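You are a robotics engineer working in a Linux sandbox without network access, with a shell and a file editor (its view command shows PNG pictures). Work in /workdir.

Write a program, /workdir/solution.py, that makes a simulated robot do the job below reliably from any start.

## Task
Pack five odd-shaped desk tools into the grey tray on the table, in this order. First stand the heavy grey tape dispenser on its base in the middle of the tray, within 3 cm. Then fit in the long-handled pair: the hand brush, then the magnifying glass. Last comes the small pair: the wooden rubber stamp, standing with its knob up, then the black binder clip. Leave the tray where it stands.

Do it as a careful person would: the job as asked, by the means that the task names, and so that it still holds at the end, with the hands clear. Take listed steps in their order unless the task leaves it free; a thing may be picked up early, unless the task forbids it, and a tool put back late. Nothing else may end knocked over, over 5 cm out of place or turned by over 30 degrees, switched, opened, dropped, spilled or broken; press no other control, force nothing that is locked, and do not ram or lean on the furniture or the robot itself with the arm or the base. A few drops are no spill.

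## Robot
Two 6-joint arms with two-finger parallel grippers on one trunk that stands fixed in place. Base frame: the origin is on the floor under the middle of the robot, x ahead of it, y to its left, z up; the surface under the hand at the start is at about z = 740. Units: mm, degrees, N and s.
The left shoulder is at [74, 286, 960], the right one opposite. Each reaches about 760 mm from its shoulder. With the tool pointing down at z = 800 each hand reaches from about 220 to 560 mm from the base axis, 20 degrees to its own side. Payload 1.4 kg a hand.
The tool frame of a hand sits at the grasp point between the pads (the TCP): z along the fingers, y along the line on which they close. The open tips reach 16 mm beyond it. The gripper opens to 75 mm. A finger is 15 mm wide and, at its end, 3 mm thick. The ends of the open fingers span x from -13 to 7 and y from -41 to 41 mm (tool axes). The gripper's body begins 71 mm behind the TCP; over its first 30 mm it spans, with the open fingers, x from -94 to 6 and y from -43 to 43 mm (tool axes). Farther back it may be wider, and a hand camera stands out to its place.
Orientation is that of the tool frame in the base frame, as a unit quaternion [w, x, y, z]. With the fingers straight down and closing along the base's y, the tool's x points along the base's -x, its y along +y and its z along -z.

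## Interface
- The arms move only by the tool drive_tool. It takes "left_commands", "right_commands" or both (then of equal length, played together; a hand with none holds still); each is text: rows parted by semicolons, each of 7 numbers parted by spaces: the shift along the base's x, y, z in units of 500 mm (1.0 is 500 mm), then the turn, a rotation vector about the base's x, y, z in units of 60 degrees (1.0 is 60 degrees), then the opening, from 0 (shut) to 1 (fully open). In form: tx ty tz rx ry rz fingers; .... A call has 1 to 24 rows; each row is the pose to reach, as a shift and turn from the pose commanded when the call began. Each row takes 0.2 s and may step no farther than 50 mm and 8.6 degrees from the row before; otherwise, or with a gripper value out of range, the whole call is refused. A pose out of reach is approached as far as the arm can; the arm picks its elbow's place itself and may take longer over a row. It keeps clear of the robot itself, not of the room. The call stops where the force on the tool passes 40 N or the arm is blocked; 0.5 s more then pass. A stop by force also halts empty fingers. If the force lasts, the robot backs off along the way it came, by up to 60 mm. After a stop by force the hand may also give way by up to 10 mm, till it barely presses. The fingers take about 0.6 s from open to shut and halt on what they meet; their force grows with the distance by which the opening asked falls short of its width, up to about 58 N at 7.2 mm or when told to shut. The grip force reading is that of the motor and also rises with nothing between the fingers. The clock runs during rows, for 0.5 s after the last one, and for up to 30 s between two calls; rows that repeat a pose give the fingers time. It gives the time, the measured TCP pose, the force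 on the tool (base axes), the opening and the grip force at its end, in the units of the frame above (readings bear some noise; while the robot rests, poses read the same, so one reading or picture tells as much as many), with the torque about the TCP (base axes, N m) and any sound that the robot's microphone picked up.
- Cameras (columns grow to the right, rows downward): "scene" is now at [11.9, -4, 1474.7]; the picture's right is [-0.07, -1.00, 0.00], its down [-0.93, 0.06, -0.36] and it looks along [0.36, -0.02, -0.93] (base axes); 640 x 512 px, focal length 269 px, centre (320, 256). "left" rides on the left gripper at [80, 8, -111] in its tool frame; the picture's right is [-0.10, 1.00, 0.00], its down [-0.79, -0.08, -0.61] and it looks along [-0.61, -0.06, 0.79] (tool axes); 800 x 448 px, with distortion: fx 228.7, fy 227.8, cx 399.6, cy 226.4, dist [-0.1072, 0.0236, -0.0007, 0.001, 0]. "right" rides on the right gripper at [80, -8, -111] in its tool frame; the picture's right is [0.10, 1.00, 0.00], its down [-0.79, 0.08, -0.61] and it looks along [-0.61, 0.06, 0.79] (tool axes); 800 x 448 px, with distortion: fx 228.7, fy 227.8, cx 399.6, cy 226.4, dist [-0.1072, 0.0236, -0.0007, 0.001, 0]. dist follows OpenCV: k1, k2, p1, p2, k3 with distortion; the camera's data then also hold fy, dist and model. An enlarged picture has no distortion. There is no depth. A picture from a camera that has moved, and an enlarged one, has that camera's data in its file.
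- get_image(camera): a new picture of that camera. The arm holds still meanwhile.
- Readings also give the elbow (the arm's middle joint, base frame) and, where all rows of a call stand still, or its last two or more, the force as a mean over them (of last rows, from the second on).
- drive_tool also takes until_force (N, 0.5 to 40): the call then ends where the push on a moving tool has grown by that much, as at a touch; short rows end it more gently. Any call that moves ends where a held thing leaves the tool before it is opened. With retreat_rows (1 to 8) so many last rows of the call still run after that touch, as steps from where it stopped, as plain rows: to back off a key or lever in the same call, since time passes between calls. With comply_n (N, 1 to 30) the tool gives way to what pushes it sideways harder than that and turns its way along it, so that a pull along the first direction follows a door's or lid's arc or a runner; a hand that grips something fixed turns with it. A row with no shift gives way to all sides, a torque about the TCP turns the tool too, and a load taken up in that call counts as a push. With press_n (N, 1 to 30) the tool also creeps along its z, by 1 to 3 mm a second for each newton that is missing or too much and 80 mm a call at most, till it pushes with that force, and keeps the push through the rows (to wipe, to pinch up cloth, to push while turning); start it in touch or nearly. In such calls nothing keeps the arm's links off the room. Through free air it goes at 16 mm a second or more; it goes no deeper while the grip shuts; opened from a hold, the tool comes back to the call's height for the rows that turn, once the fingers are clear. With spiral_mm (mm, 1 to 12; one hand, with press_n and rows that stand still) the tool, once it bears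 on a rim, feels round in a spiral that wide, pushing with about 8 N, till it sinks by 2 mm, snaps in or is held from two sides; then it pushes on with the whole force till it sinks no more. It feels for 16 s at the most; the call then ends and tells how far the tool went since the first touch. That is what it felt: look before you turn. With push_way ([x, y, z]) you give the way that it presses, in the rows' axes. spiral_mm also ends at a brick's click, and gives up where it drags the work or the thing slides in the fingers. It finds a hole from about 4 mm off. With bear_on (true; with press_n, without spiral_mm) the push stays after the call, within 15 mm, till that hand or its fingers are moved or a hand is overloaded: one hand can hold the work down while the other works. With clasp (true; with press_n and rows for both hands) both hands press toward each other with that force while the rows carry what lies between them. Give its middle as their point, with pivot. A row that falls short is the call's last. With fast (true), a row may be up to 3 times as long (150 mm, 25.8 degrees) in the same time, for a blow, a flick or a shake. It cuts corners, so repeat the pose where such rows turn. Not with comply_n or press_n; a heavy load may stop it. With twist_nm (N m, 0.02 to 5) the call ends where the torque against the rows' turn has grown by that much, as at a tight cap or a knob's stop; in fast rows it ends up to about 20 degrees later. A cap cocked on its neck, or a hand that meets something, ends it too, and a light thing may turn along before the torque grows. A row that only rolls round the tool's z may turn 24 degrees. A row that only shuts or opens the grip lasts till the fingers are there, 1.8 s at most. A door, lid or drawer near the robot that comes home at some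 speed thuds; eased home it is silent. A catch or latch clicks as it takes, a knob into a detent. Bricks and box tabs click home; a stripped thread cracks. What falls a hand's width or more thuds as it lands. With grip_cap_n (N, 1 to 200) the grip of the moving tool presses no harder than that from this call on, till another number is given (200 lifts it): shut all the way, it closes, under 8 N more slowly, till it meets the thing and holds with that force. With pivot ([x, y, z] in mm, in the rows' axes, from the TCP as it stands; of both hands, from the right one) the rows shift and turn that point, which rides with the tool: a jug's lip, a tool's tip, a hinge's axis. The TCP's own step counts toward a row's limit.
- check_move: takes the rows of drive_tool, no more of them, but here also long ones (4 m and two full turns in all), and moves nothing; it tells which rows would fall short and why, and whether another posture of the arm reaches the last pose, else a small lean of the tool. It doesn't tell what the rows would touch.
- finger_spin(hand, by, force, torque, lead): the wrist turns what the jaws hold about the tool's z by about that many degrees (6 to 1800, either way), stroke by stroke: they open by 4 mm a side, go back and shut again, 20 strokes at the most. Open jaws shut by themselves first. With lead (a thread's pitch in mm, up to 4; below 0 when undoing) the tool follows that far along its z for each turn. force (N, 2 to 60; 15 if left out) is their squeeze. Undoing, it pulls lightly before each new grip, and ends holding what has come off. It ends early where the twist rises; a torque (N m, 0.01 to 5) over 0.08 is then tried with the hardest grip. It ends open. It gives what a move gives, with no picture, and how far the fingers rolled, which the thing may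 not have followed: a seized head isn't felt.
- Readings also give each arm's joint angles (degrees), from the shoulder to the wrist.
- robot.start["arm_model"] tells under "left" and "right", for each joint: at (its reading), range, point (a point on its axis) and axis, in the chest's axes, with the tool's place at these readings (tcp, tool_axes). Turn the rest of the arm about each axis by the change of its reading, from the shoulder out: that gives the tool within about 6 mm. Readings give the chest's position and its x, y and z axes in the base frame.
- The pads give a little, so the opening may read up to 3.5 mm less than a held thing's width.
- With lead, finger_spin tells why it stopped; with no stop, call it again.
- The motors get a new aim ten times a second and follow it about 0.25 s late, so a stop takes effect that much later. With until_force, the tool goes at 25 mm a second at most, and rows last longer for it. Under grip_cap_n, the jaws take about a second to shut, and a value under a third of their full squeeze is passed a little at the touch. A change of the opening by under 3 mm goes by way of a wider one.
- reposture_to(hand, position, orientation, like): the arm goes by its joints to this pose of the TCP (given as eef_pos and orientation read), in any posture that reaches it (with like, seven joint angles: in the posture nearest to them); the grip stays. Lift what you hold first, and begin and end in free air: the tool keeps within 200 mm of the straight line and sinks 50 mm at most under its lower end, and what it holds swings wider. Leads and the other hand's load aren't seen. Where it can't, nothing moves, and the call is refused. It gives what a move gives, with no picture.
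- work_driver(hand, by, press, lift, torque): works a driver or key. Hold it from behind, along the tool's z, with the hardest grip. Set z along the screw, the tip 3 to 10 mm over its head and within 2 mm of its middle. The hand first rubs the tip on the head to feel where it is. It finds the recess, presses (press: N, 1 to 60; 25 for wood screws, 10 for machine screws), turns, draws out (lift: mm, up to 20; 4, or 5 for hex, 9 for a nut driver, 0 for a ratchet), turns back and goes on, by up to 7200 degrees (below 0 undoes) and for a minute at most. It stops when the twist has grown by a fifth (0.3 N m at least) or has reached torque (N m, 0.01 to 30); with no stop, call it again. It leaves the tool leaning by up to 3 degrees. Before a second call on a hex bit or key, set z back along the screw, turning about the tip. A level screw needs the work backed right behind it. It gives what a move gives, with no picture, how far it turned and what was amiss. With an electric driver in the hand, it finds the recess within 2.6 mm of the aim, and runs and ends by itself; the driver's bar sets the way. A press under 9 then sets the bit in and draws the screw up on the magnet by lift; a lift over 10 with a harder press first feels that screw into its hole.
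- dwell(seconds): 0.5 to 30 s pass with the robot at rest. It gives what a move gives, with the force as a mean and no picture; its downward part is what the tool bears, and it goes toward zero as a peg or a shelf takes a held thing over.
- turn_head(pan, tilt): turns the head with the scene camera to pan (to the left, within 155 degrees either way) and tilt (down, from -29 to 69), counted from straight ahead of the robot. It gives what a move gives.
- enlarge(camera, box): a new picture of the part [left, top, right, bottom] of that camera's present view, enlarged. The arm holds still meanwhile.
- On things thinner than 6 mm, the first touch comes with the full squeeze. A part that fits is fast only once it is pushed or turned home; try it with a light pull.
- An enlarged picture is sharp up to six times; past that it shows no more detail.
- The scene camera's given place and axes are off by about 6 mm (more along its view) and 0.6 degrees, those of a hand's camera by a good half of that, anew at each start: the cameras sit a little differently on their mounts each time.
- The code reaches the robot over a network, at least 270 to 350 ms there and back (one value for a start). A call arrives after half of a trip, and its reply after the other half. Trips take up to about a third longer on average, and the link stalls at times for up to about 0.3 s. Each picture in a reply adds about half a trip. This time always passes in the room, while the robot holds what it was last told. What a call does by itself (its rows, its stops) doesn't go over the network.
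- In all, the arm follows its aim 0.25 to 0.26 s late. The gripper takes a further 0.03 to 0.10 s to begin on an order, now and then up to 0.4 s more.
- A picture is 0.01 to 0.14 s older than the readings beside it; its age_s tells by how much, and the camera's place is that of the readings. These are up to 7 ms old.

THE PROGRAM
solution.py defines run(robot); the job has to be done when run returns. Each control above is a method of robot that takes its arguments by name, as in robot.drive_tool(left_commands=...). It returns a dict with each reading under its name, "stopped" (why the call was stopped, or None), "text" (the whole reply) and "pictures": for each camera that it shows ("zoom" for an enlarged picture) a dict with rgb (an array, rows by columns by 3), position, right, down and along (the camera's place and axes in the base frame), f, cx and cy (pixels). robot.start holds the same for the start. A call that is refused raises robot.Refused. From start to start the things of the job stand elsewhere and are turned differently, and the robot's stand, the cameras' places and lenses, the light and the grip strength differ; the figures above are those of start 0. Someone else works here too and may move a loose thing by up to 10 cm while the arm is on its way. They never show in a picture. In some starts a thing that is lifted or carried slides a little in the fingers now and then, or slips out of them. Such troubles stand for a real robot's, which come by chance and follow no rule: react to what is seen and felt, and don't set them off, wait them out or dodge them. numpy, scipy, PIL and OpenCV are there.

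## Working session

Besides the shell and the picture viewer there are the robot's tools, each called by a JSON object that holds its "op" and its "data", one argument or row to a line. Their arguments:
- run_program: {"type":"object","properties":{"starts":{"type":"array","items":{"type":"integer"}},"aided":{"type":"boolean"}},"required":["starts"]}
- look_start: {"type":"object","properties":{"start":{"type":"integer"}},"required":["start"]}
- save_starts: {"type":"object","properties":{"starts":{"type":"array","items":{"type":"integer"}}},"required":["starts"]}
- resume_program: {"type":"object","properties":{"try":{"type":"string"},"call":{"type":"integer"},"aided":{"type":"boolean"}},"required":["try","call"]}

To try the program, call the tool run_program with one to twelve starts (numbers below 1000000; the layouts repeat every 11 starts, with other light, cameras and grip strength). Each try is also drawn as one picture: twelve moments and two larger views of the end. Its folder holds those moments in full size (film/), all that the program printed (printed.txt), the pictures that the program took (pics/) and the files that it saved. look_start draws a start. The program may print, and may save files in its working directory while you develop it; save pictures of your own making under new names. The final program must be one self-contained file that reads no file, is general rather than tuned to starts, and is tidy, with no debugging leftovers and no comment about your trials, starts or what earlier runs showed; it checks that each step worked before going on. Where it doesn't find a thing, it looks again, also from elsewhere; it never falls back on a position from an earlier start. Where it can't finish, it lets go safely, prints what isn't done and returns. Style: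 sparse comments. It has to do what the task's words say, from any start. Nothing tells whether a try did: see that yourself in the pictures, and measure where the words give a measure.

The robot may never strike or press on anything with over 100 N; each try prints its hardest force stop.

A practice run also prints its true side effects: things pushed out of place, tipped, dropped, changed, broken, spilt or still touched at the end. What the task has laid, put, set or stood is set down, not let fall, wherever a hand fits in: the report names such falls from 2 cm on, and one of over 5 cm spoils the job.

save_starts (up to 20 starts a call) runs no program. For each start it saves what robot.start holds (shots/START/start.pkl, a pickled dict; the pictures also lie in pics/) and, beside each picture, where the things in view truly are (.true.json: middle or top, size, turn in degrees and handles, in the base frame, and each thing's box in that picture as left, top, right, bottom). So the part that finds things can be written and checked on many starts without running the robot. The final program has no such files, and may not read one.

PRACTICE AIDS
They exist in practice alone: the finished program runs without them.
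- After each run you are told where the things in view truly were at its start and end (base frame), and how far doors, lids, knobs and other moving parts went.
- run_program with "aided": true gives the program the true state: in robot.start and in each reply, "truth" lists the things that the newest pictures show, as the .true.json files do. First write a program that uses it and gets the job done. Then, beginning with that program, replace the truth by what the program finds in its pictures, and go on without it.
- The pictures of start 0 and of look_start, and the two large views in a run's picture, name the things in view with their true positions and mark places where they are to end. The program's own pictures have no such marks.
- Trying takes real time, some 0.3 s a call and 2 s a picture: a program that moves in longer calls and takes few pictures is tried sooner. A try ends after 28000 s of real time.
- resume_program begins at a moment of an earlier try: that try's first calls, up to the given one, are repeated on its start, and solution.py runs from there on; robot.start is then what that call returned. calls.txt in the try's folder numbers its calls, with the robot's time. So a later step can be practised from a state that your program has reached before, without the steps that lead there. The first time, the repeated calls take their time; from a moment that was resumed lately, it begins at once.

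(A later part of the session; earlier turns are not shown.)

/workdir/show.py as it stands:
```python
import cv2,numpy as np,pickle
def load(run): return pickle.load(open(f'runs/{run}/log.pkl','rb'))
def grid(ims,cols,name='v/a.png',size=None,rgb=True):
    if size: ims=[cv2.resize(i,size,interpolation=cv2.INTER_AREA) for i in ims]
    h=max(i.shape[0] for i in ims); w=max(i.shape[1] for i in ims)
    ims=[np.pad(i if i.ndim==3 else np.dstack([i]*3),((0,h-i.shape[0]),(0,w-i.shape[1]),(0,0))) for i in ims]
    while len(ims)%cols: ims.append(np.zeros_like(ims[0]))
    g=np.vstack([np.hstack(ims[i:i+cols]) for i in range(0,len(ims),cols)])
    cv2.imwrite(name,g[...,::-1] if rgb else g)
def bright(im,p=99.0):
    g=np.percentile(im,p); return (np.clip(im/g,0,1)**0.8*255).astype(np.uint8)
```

View /workdir/v/a.png

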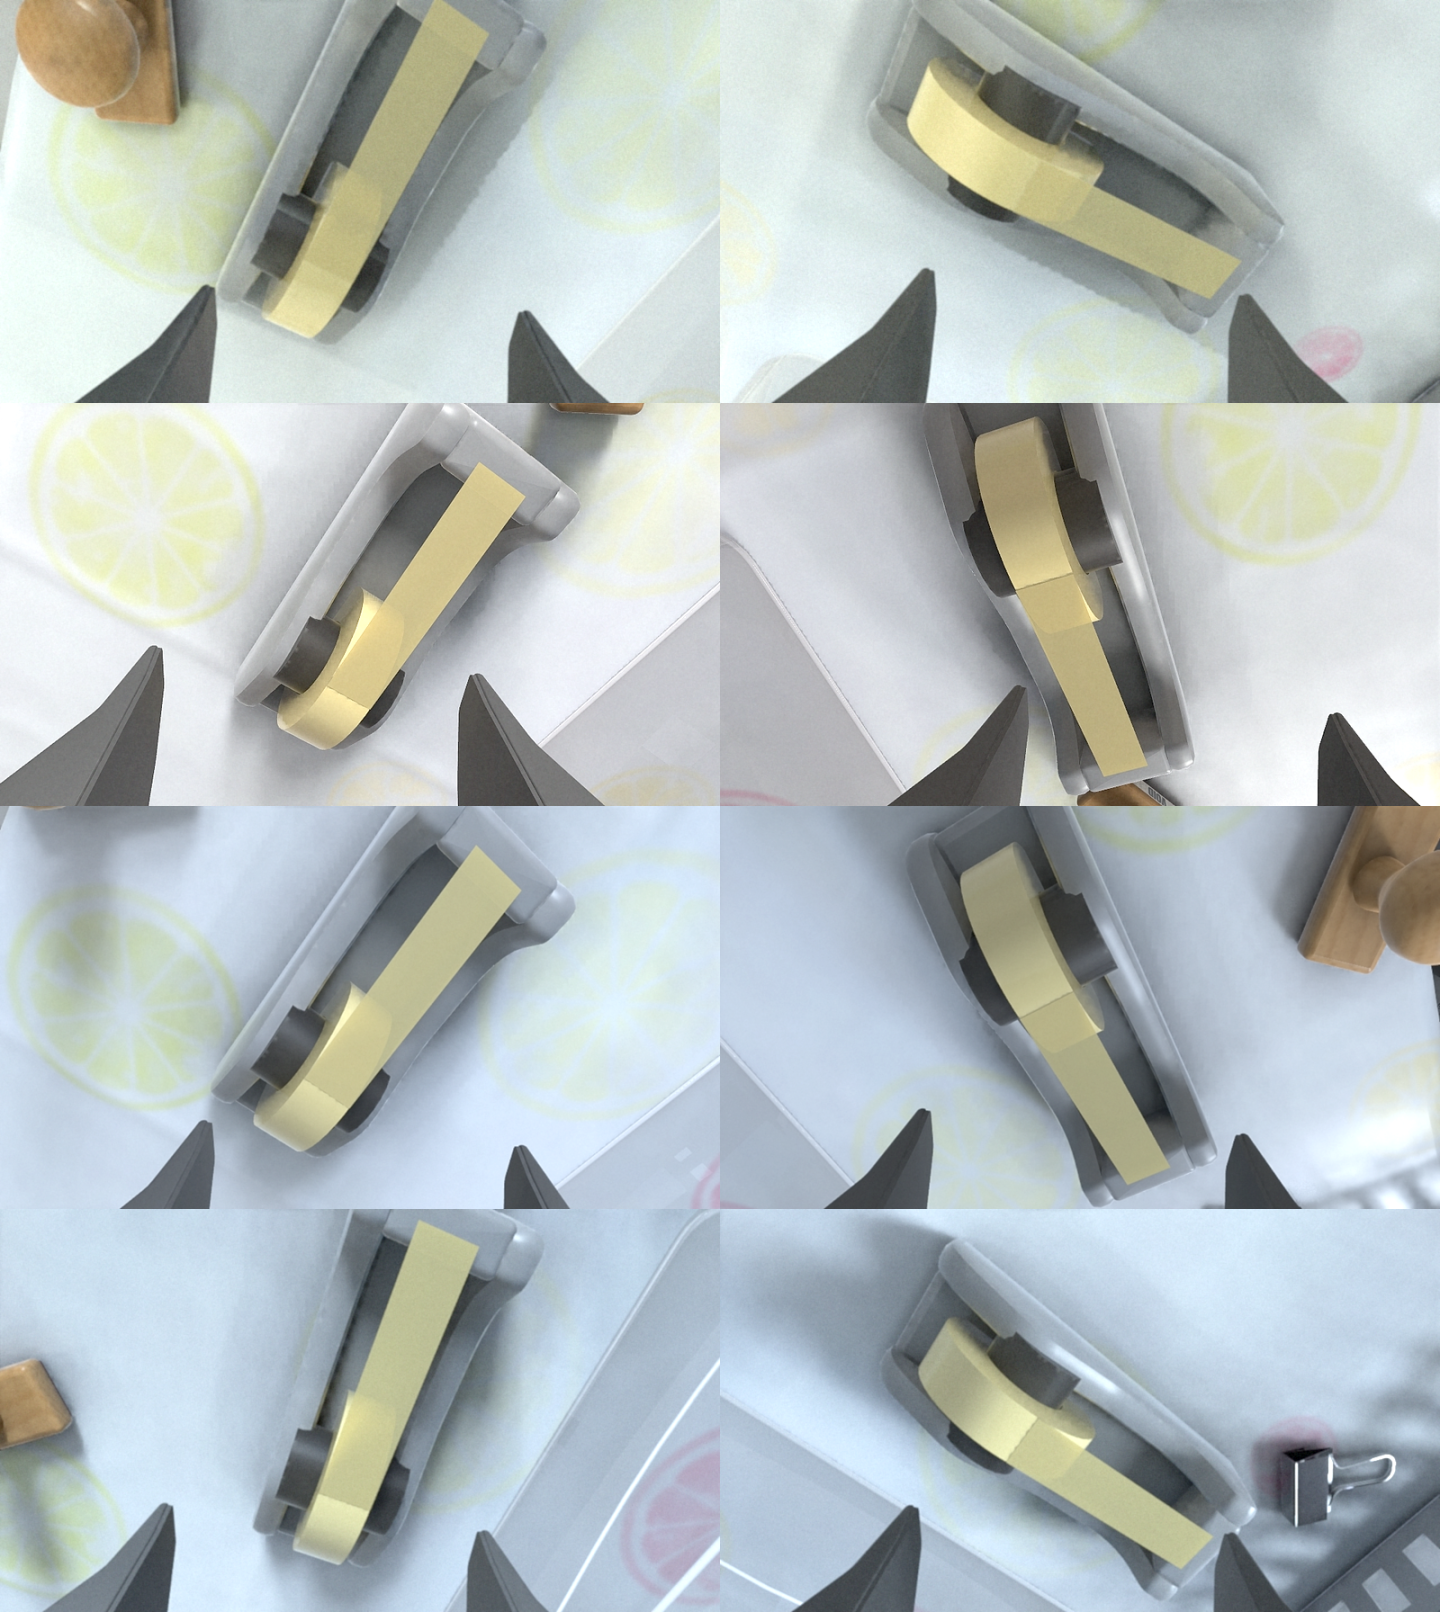

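View /workdir/v/b.png

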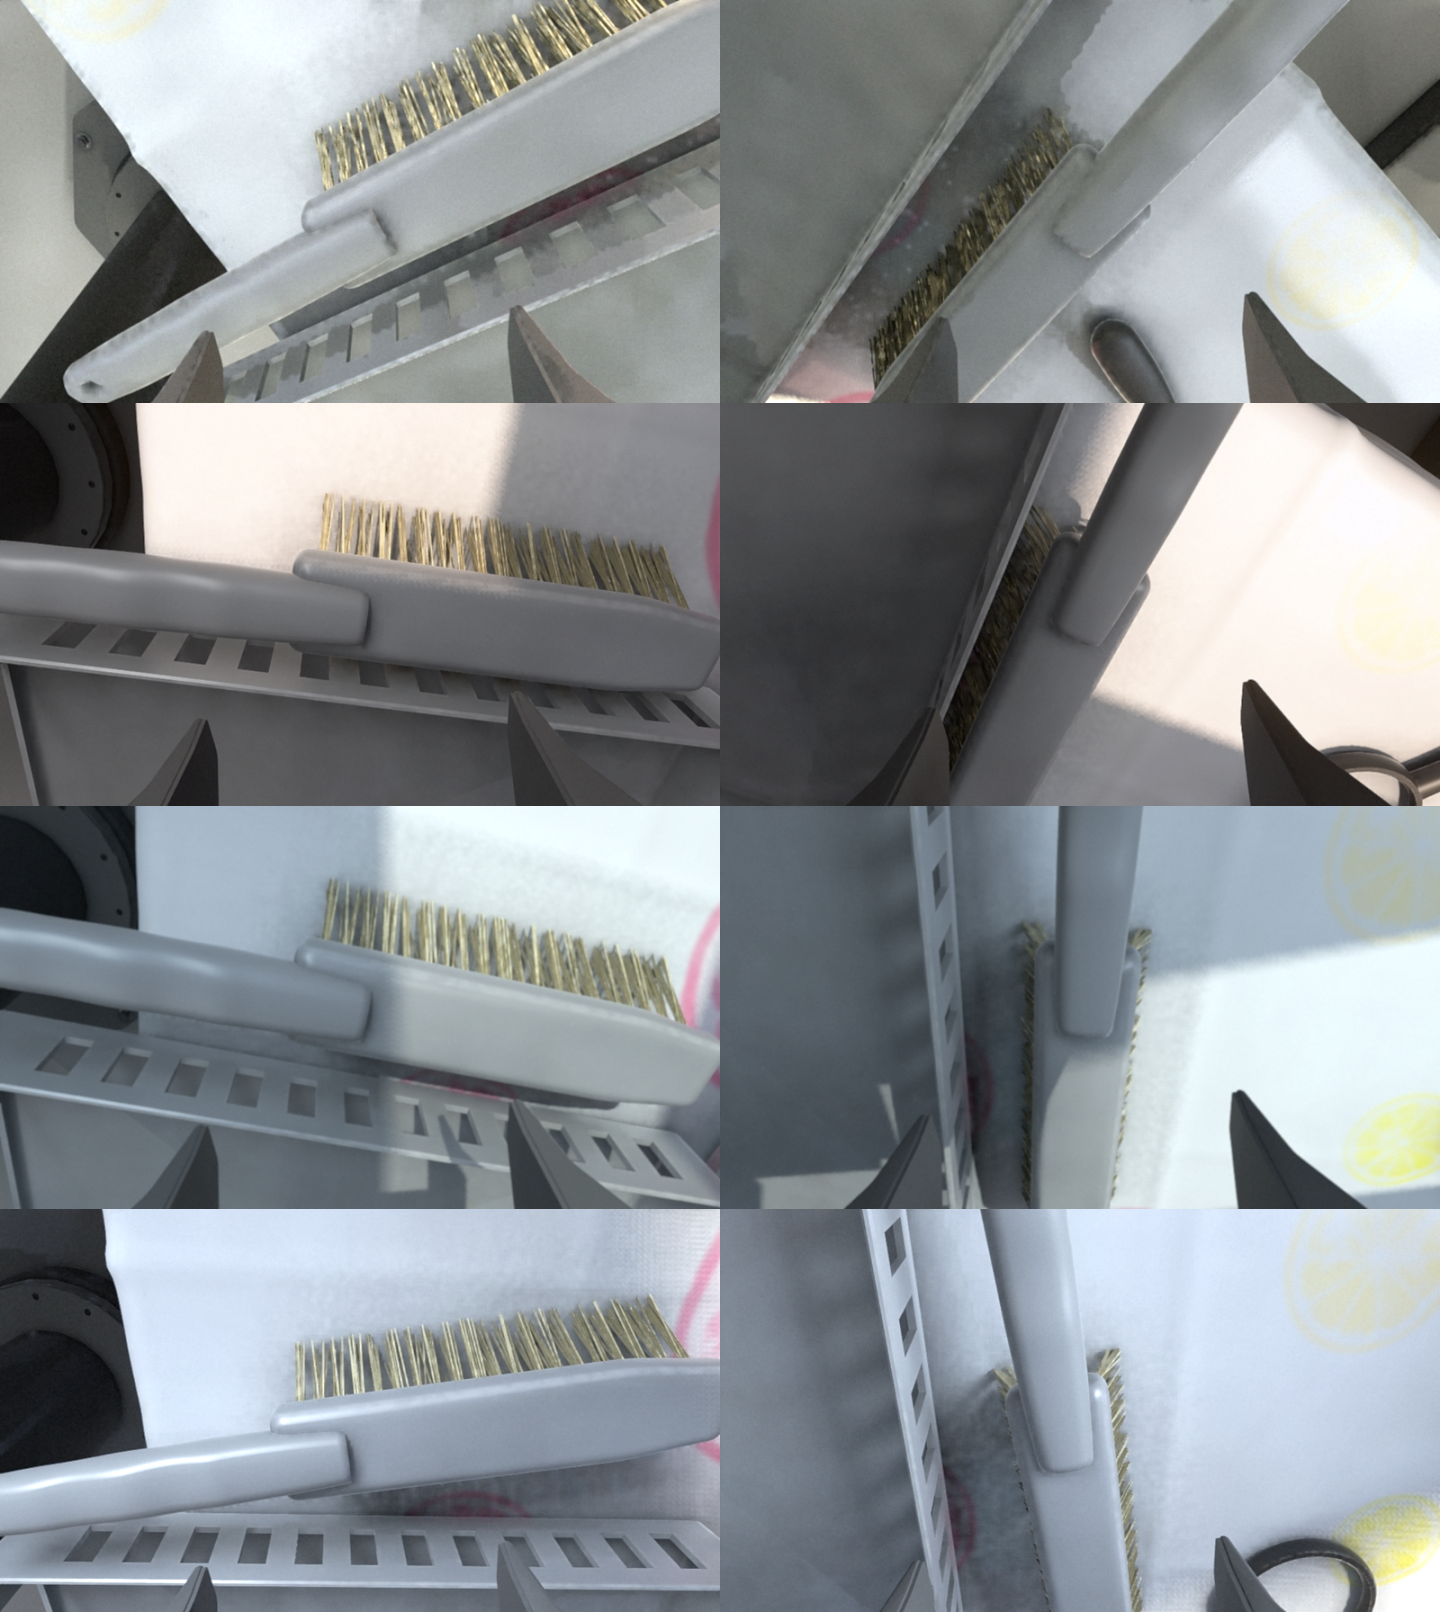

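```bash
cd /workdir; cat >> show.py <<'E'
def project(p,X):
    d=np.asarray(X,float)-p['position']; z=d@p['along']
    return np.stack([p['cx']+p['f']*(d@p['right'])/z,p['cy']+p.get('fy',p['f'])*(d@p['down'])/z],-1)
def rect(p,o,ax,ay,xr,yr,s=4,step=10,gridon=True):
    xs=np.arange(xr[0],xr[1],1/s); ys=np.arange(yr[1],yr[0],-1/s)
    X=np.array(o,float)+xs[None,:,None]*np.array(ax,float)+ys[:,None,None]*np.array(ay,float)
    uv=project(p,X).astype(np.float32)
    im=bright(cv2.remap(p['rgb'],uv[...,0]-.5,uv[...,1]-.5,cv2.INTER_CUBIC)).copy()
    if gridon:
      for x in range(int(np.ceil(xr[0]/step))*step,xr[1],step):
        for y in range(int(np.ceil(yr[0]/step))*step,yr[1],step):
            u,v=int(round((x-xr[0])*s)),int(round((yr[1]-y)*s))
            cv2.circle(im,(u,v),2 if x%50==0 and y%50==0 else 1,(255,0,0) if x and y else (0,0,255),-1)
        if x%20==0: cv2.putText(im,str(x),(int((x-xr[0])*s)-10,12),0,.4,(255,0,255),1)
      for y in range(int(np.ceil(yr[0]/step))*step,yr[1],step):
        if y%20==0: cv2.putText(im,str(y),(0,int((yr[1]-y)*s)+4),0,.4,(255,0,255),1)
    return im
def T(l): return {t['name']:t for t in l['truth'] if 'centre' in t}
E
python3 -c "
from show import *
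L=load('004_start25')
l=[l for l in L if l['tag']=='tray'][0]; p=l['pic']
a=rect(p,[410,17,805],[0,-1,0],[1,0,0],(-150,150),(-200,200),3)
b=rect(p,[410,17,744],[0,-1,0],[1,0,0],(-150,150),(-200,200),3)
grid([a,b],2)
"
```

```text
(no output)
```

View /workdir/v/a.png

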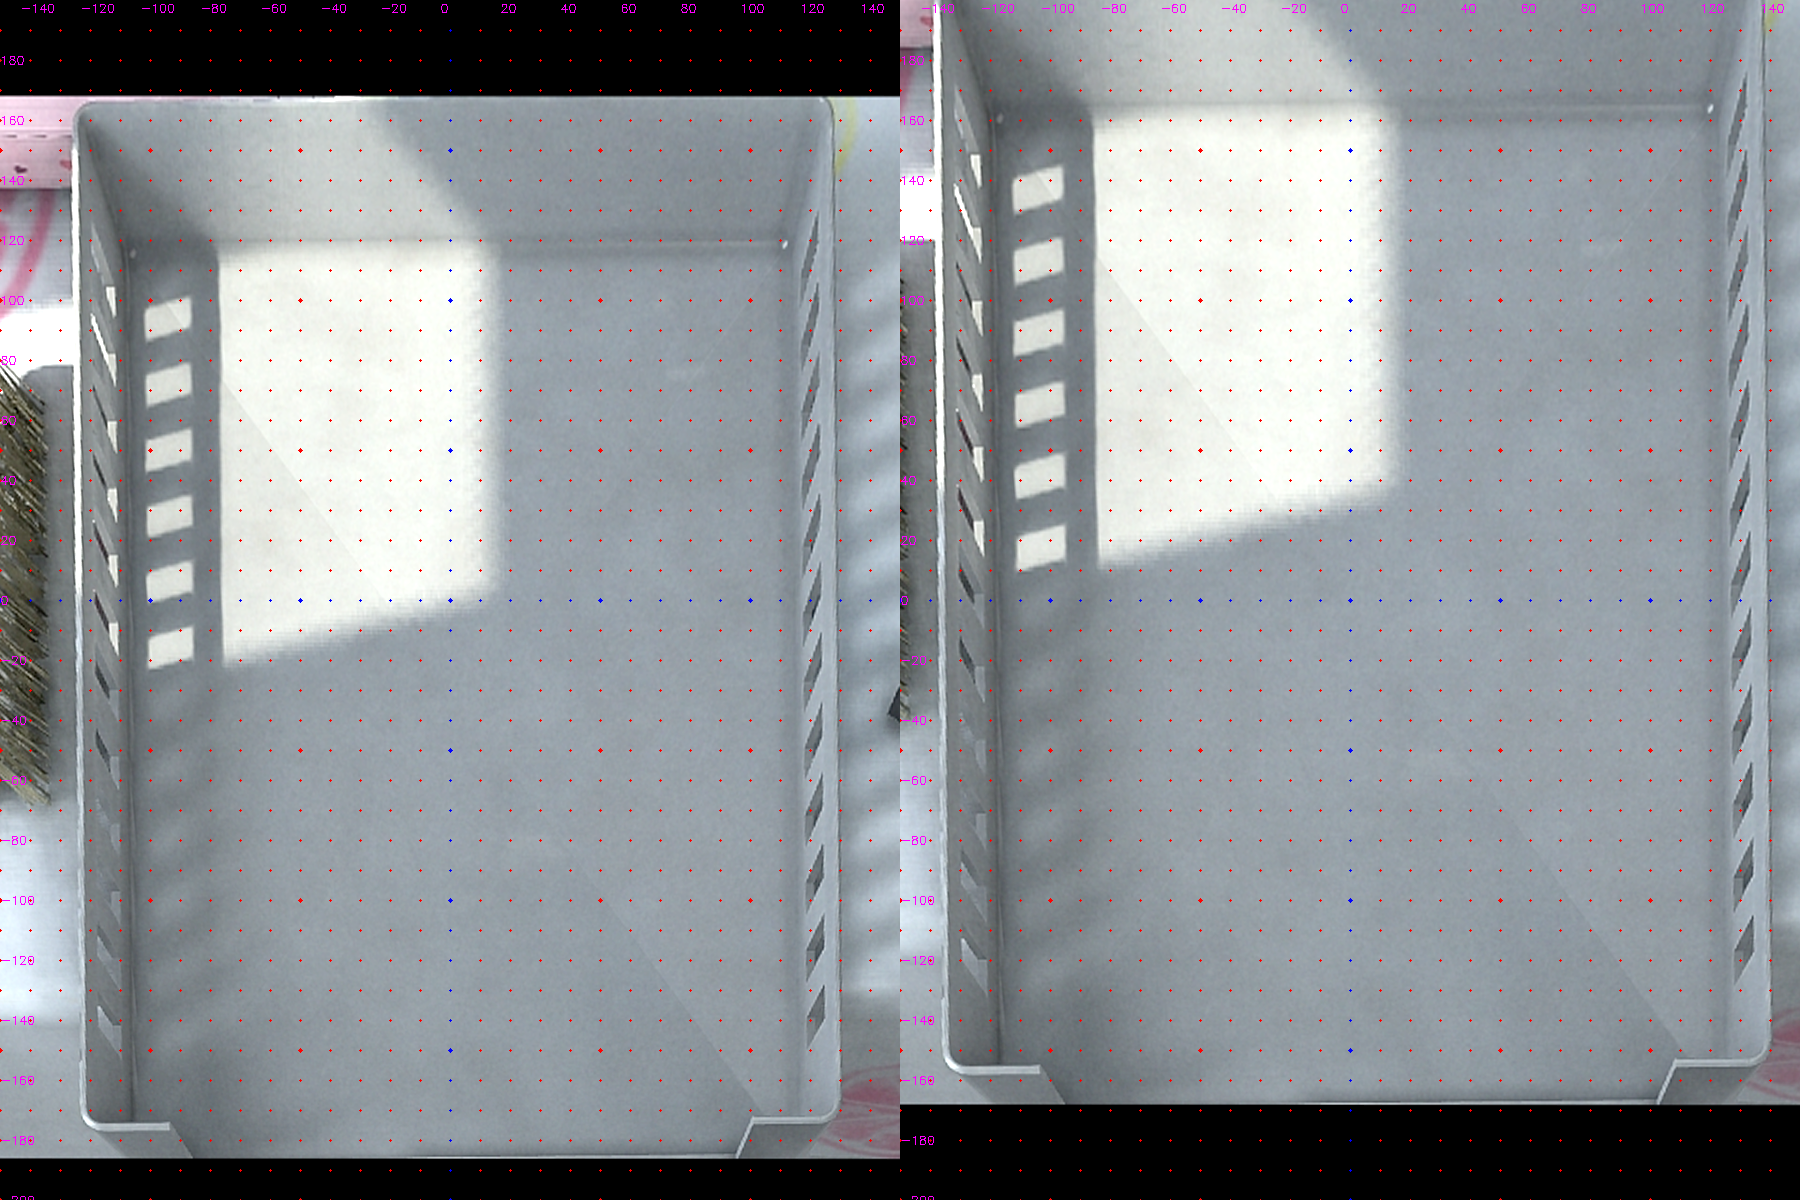

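```bash
cd /workdir; python3 -c "
from show import *
L=load('004_start30')
l=[l for l in L if l['tag']=='tape dispenser'][0]; p=l['pic']; c=np.array(T(l)['tape dispenser']['centre']); c[2]=740
a=rect(p,c+[-29,0,0],[0,-1,0],[0,0,1],(-95,95),(-20,90),5,5)
b=rect(p,c+[-9,0,0],[0,-1,0],[0,0,1],(-95,95),(-20,90),5,5)
ims=[a,b]
L=load('004_start27')
l=[l for l in L if l['tag']=='magnifying glass'][0]; p=l['pic']; t=T(l)['magnifying glass']; c=np.array(t['centre']); y=np.radians(t['yaw'])
ims.append(rect(p,c,[np.cos(y),np.sin(y),0],[-np.sin(y),np.cos(y),0],(-110,110),(-55,55),4.3,5))
L=load('004_start28')
l=[l for l in L if l['tag']=='magnifying glass'][0]; p=l['pic']; t=T(l)['magnifying glass']; c=np.array(t['centre']); y=np.radians(t['yaw'])
ims.append(rect(p,c,[np.cos(y),np.sin(y),0],[-np.sin(y),np.cos(y),0],(-110,110),(-55,55),4.3,5))
grid(ims,2)
ims=[]
for k in ('binder clip','rubber stamp'):
  for n in (22,23,25,27,28,30):
    for l in load(f'004_start{n}'):
        if l['tag']=='handzoom '+k: ims.append(bright(l['pic']['rgb'])[:,176:624]); break
grid(ims,6,'v/b.png',size=(320,320))
"
```

```text
(no output)
```

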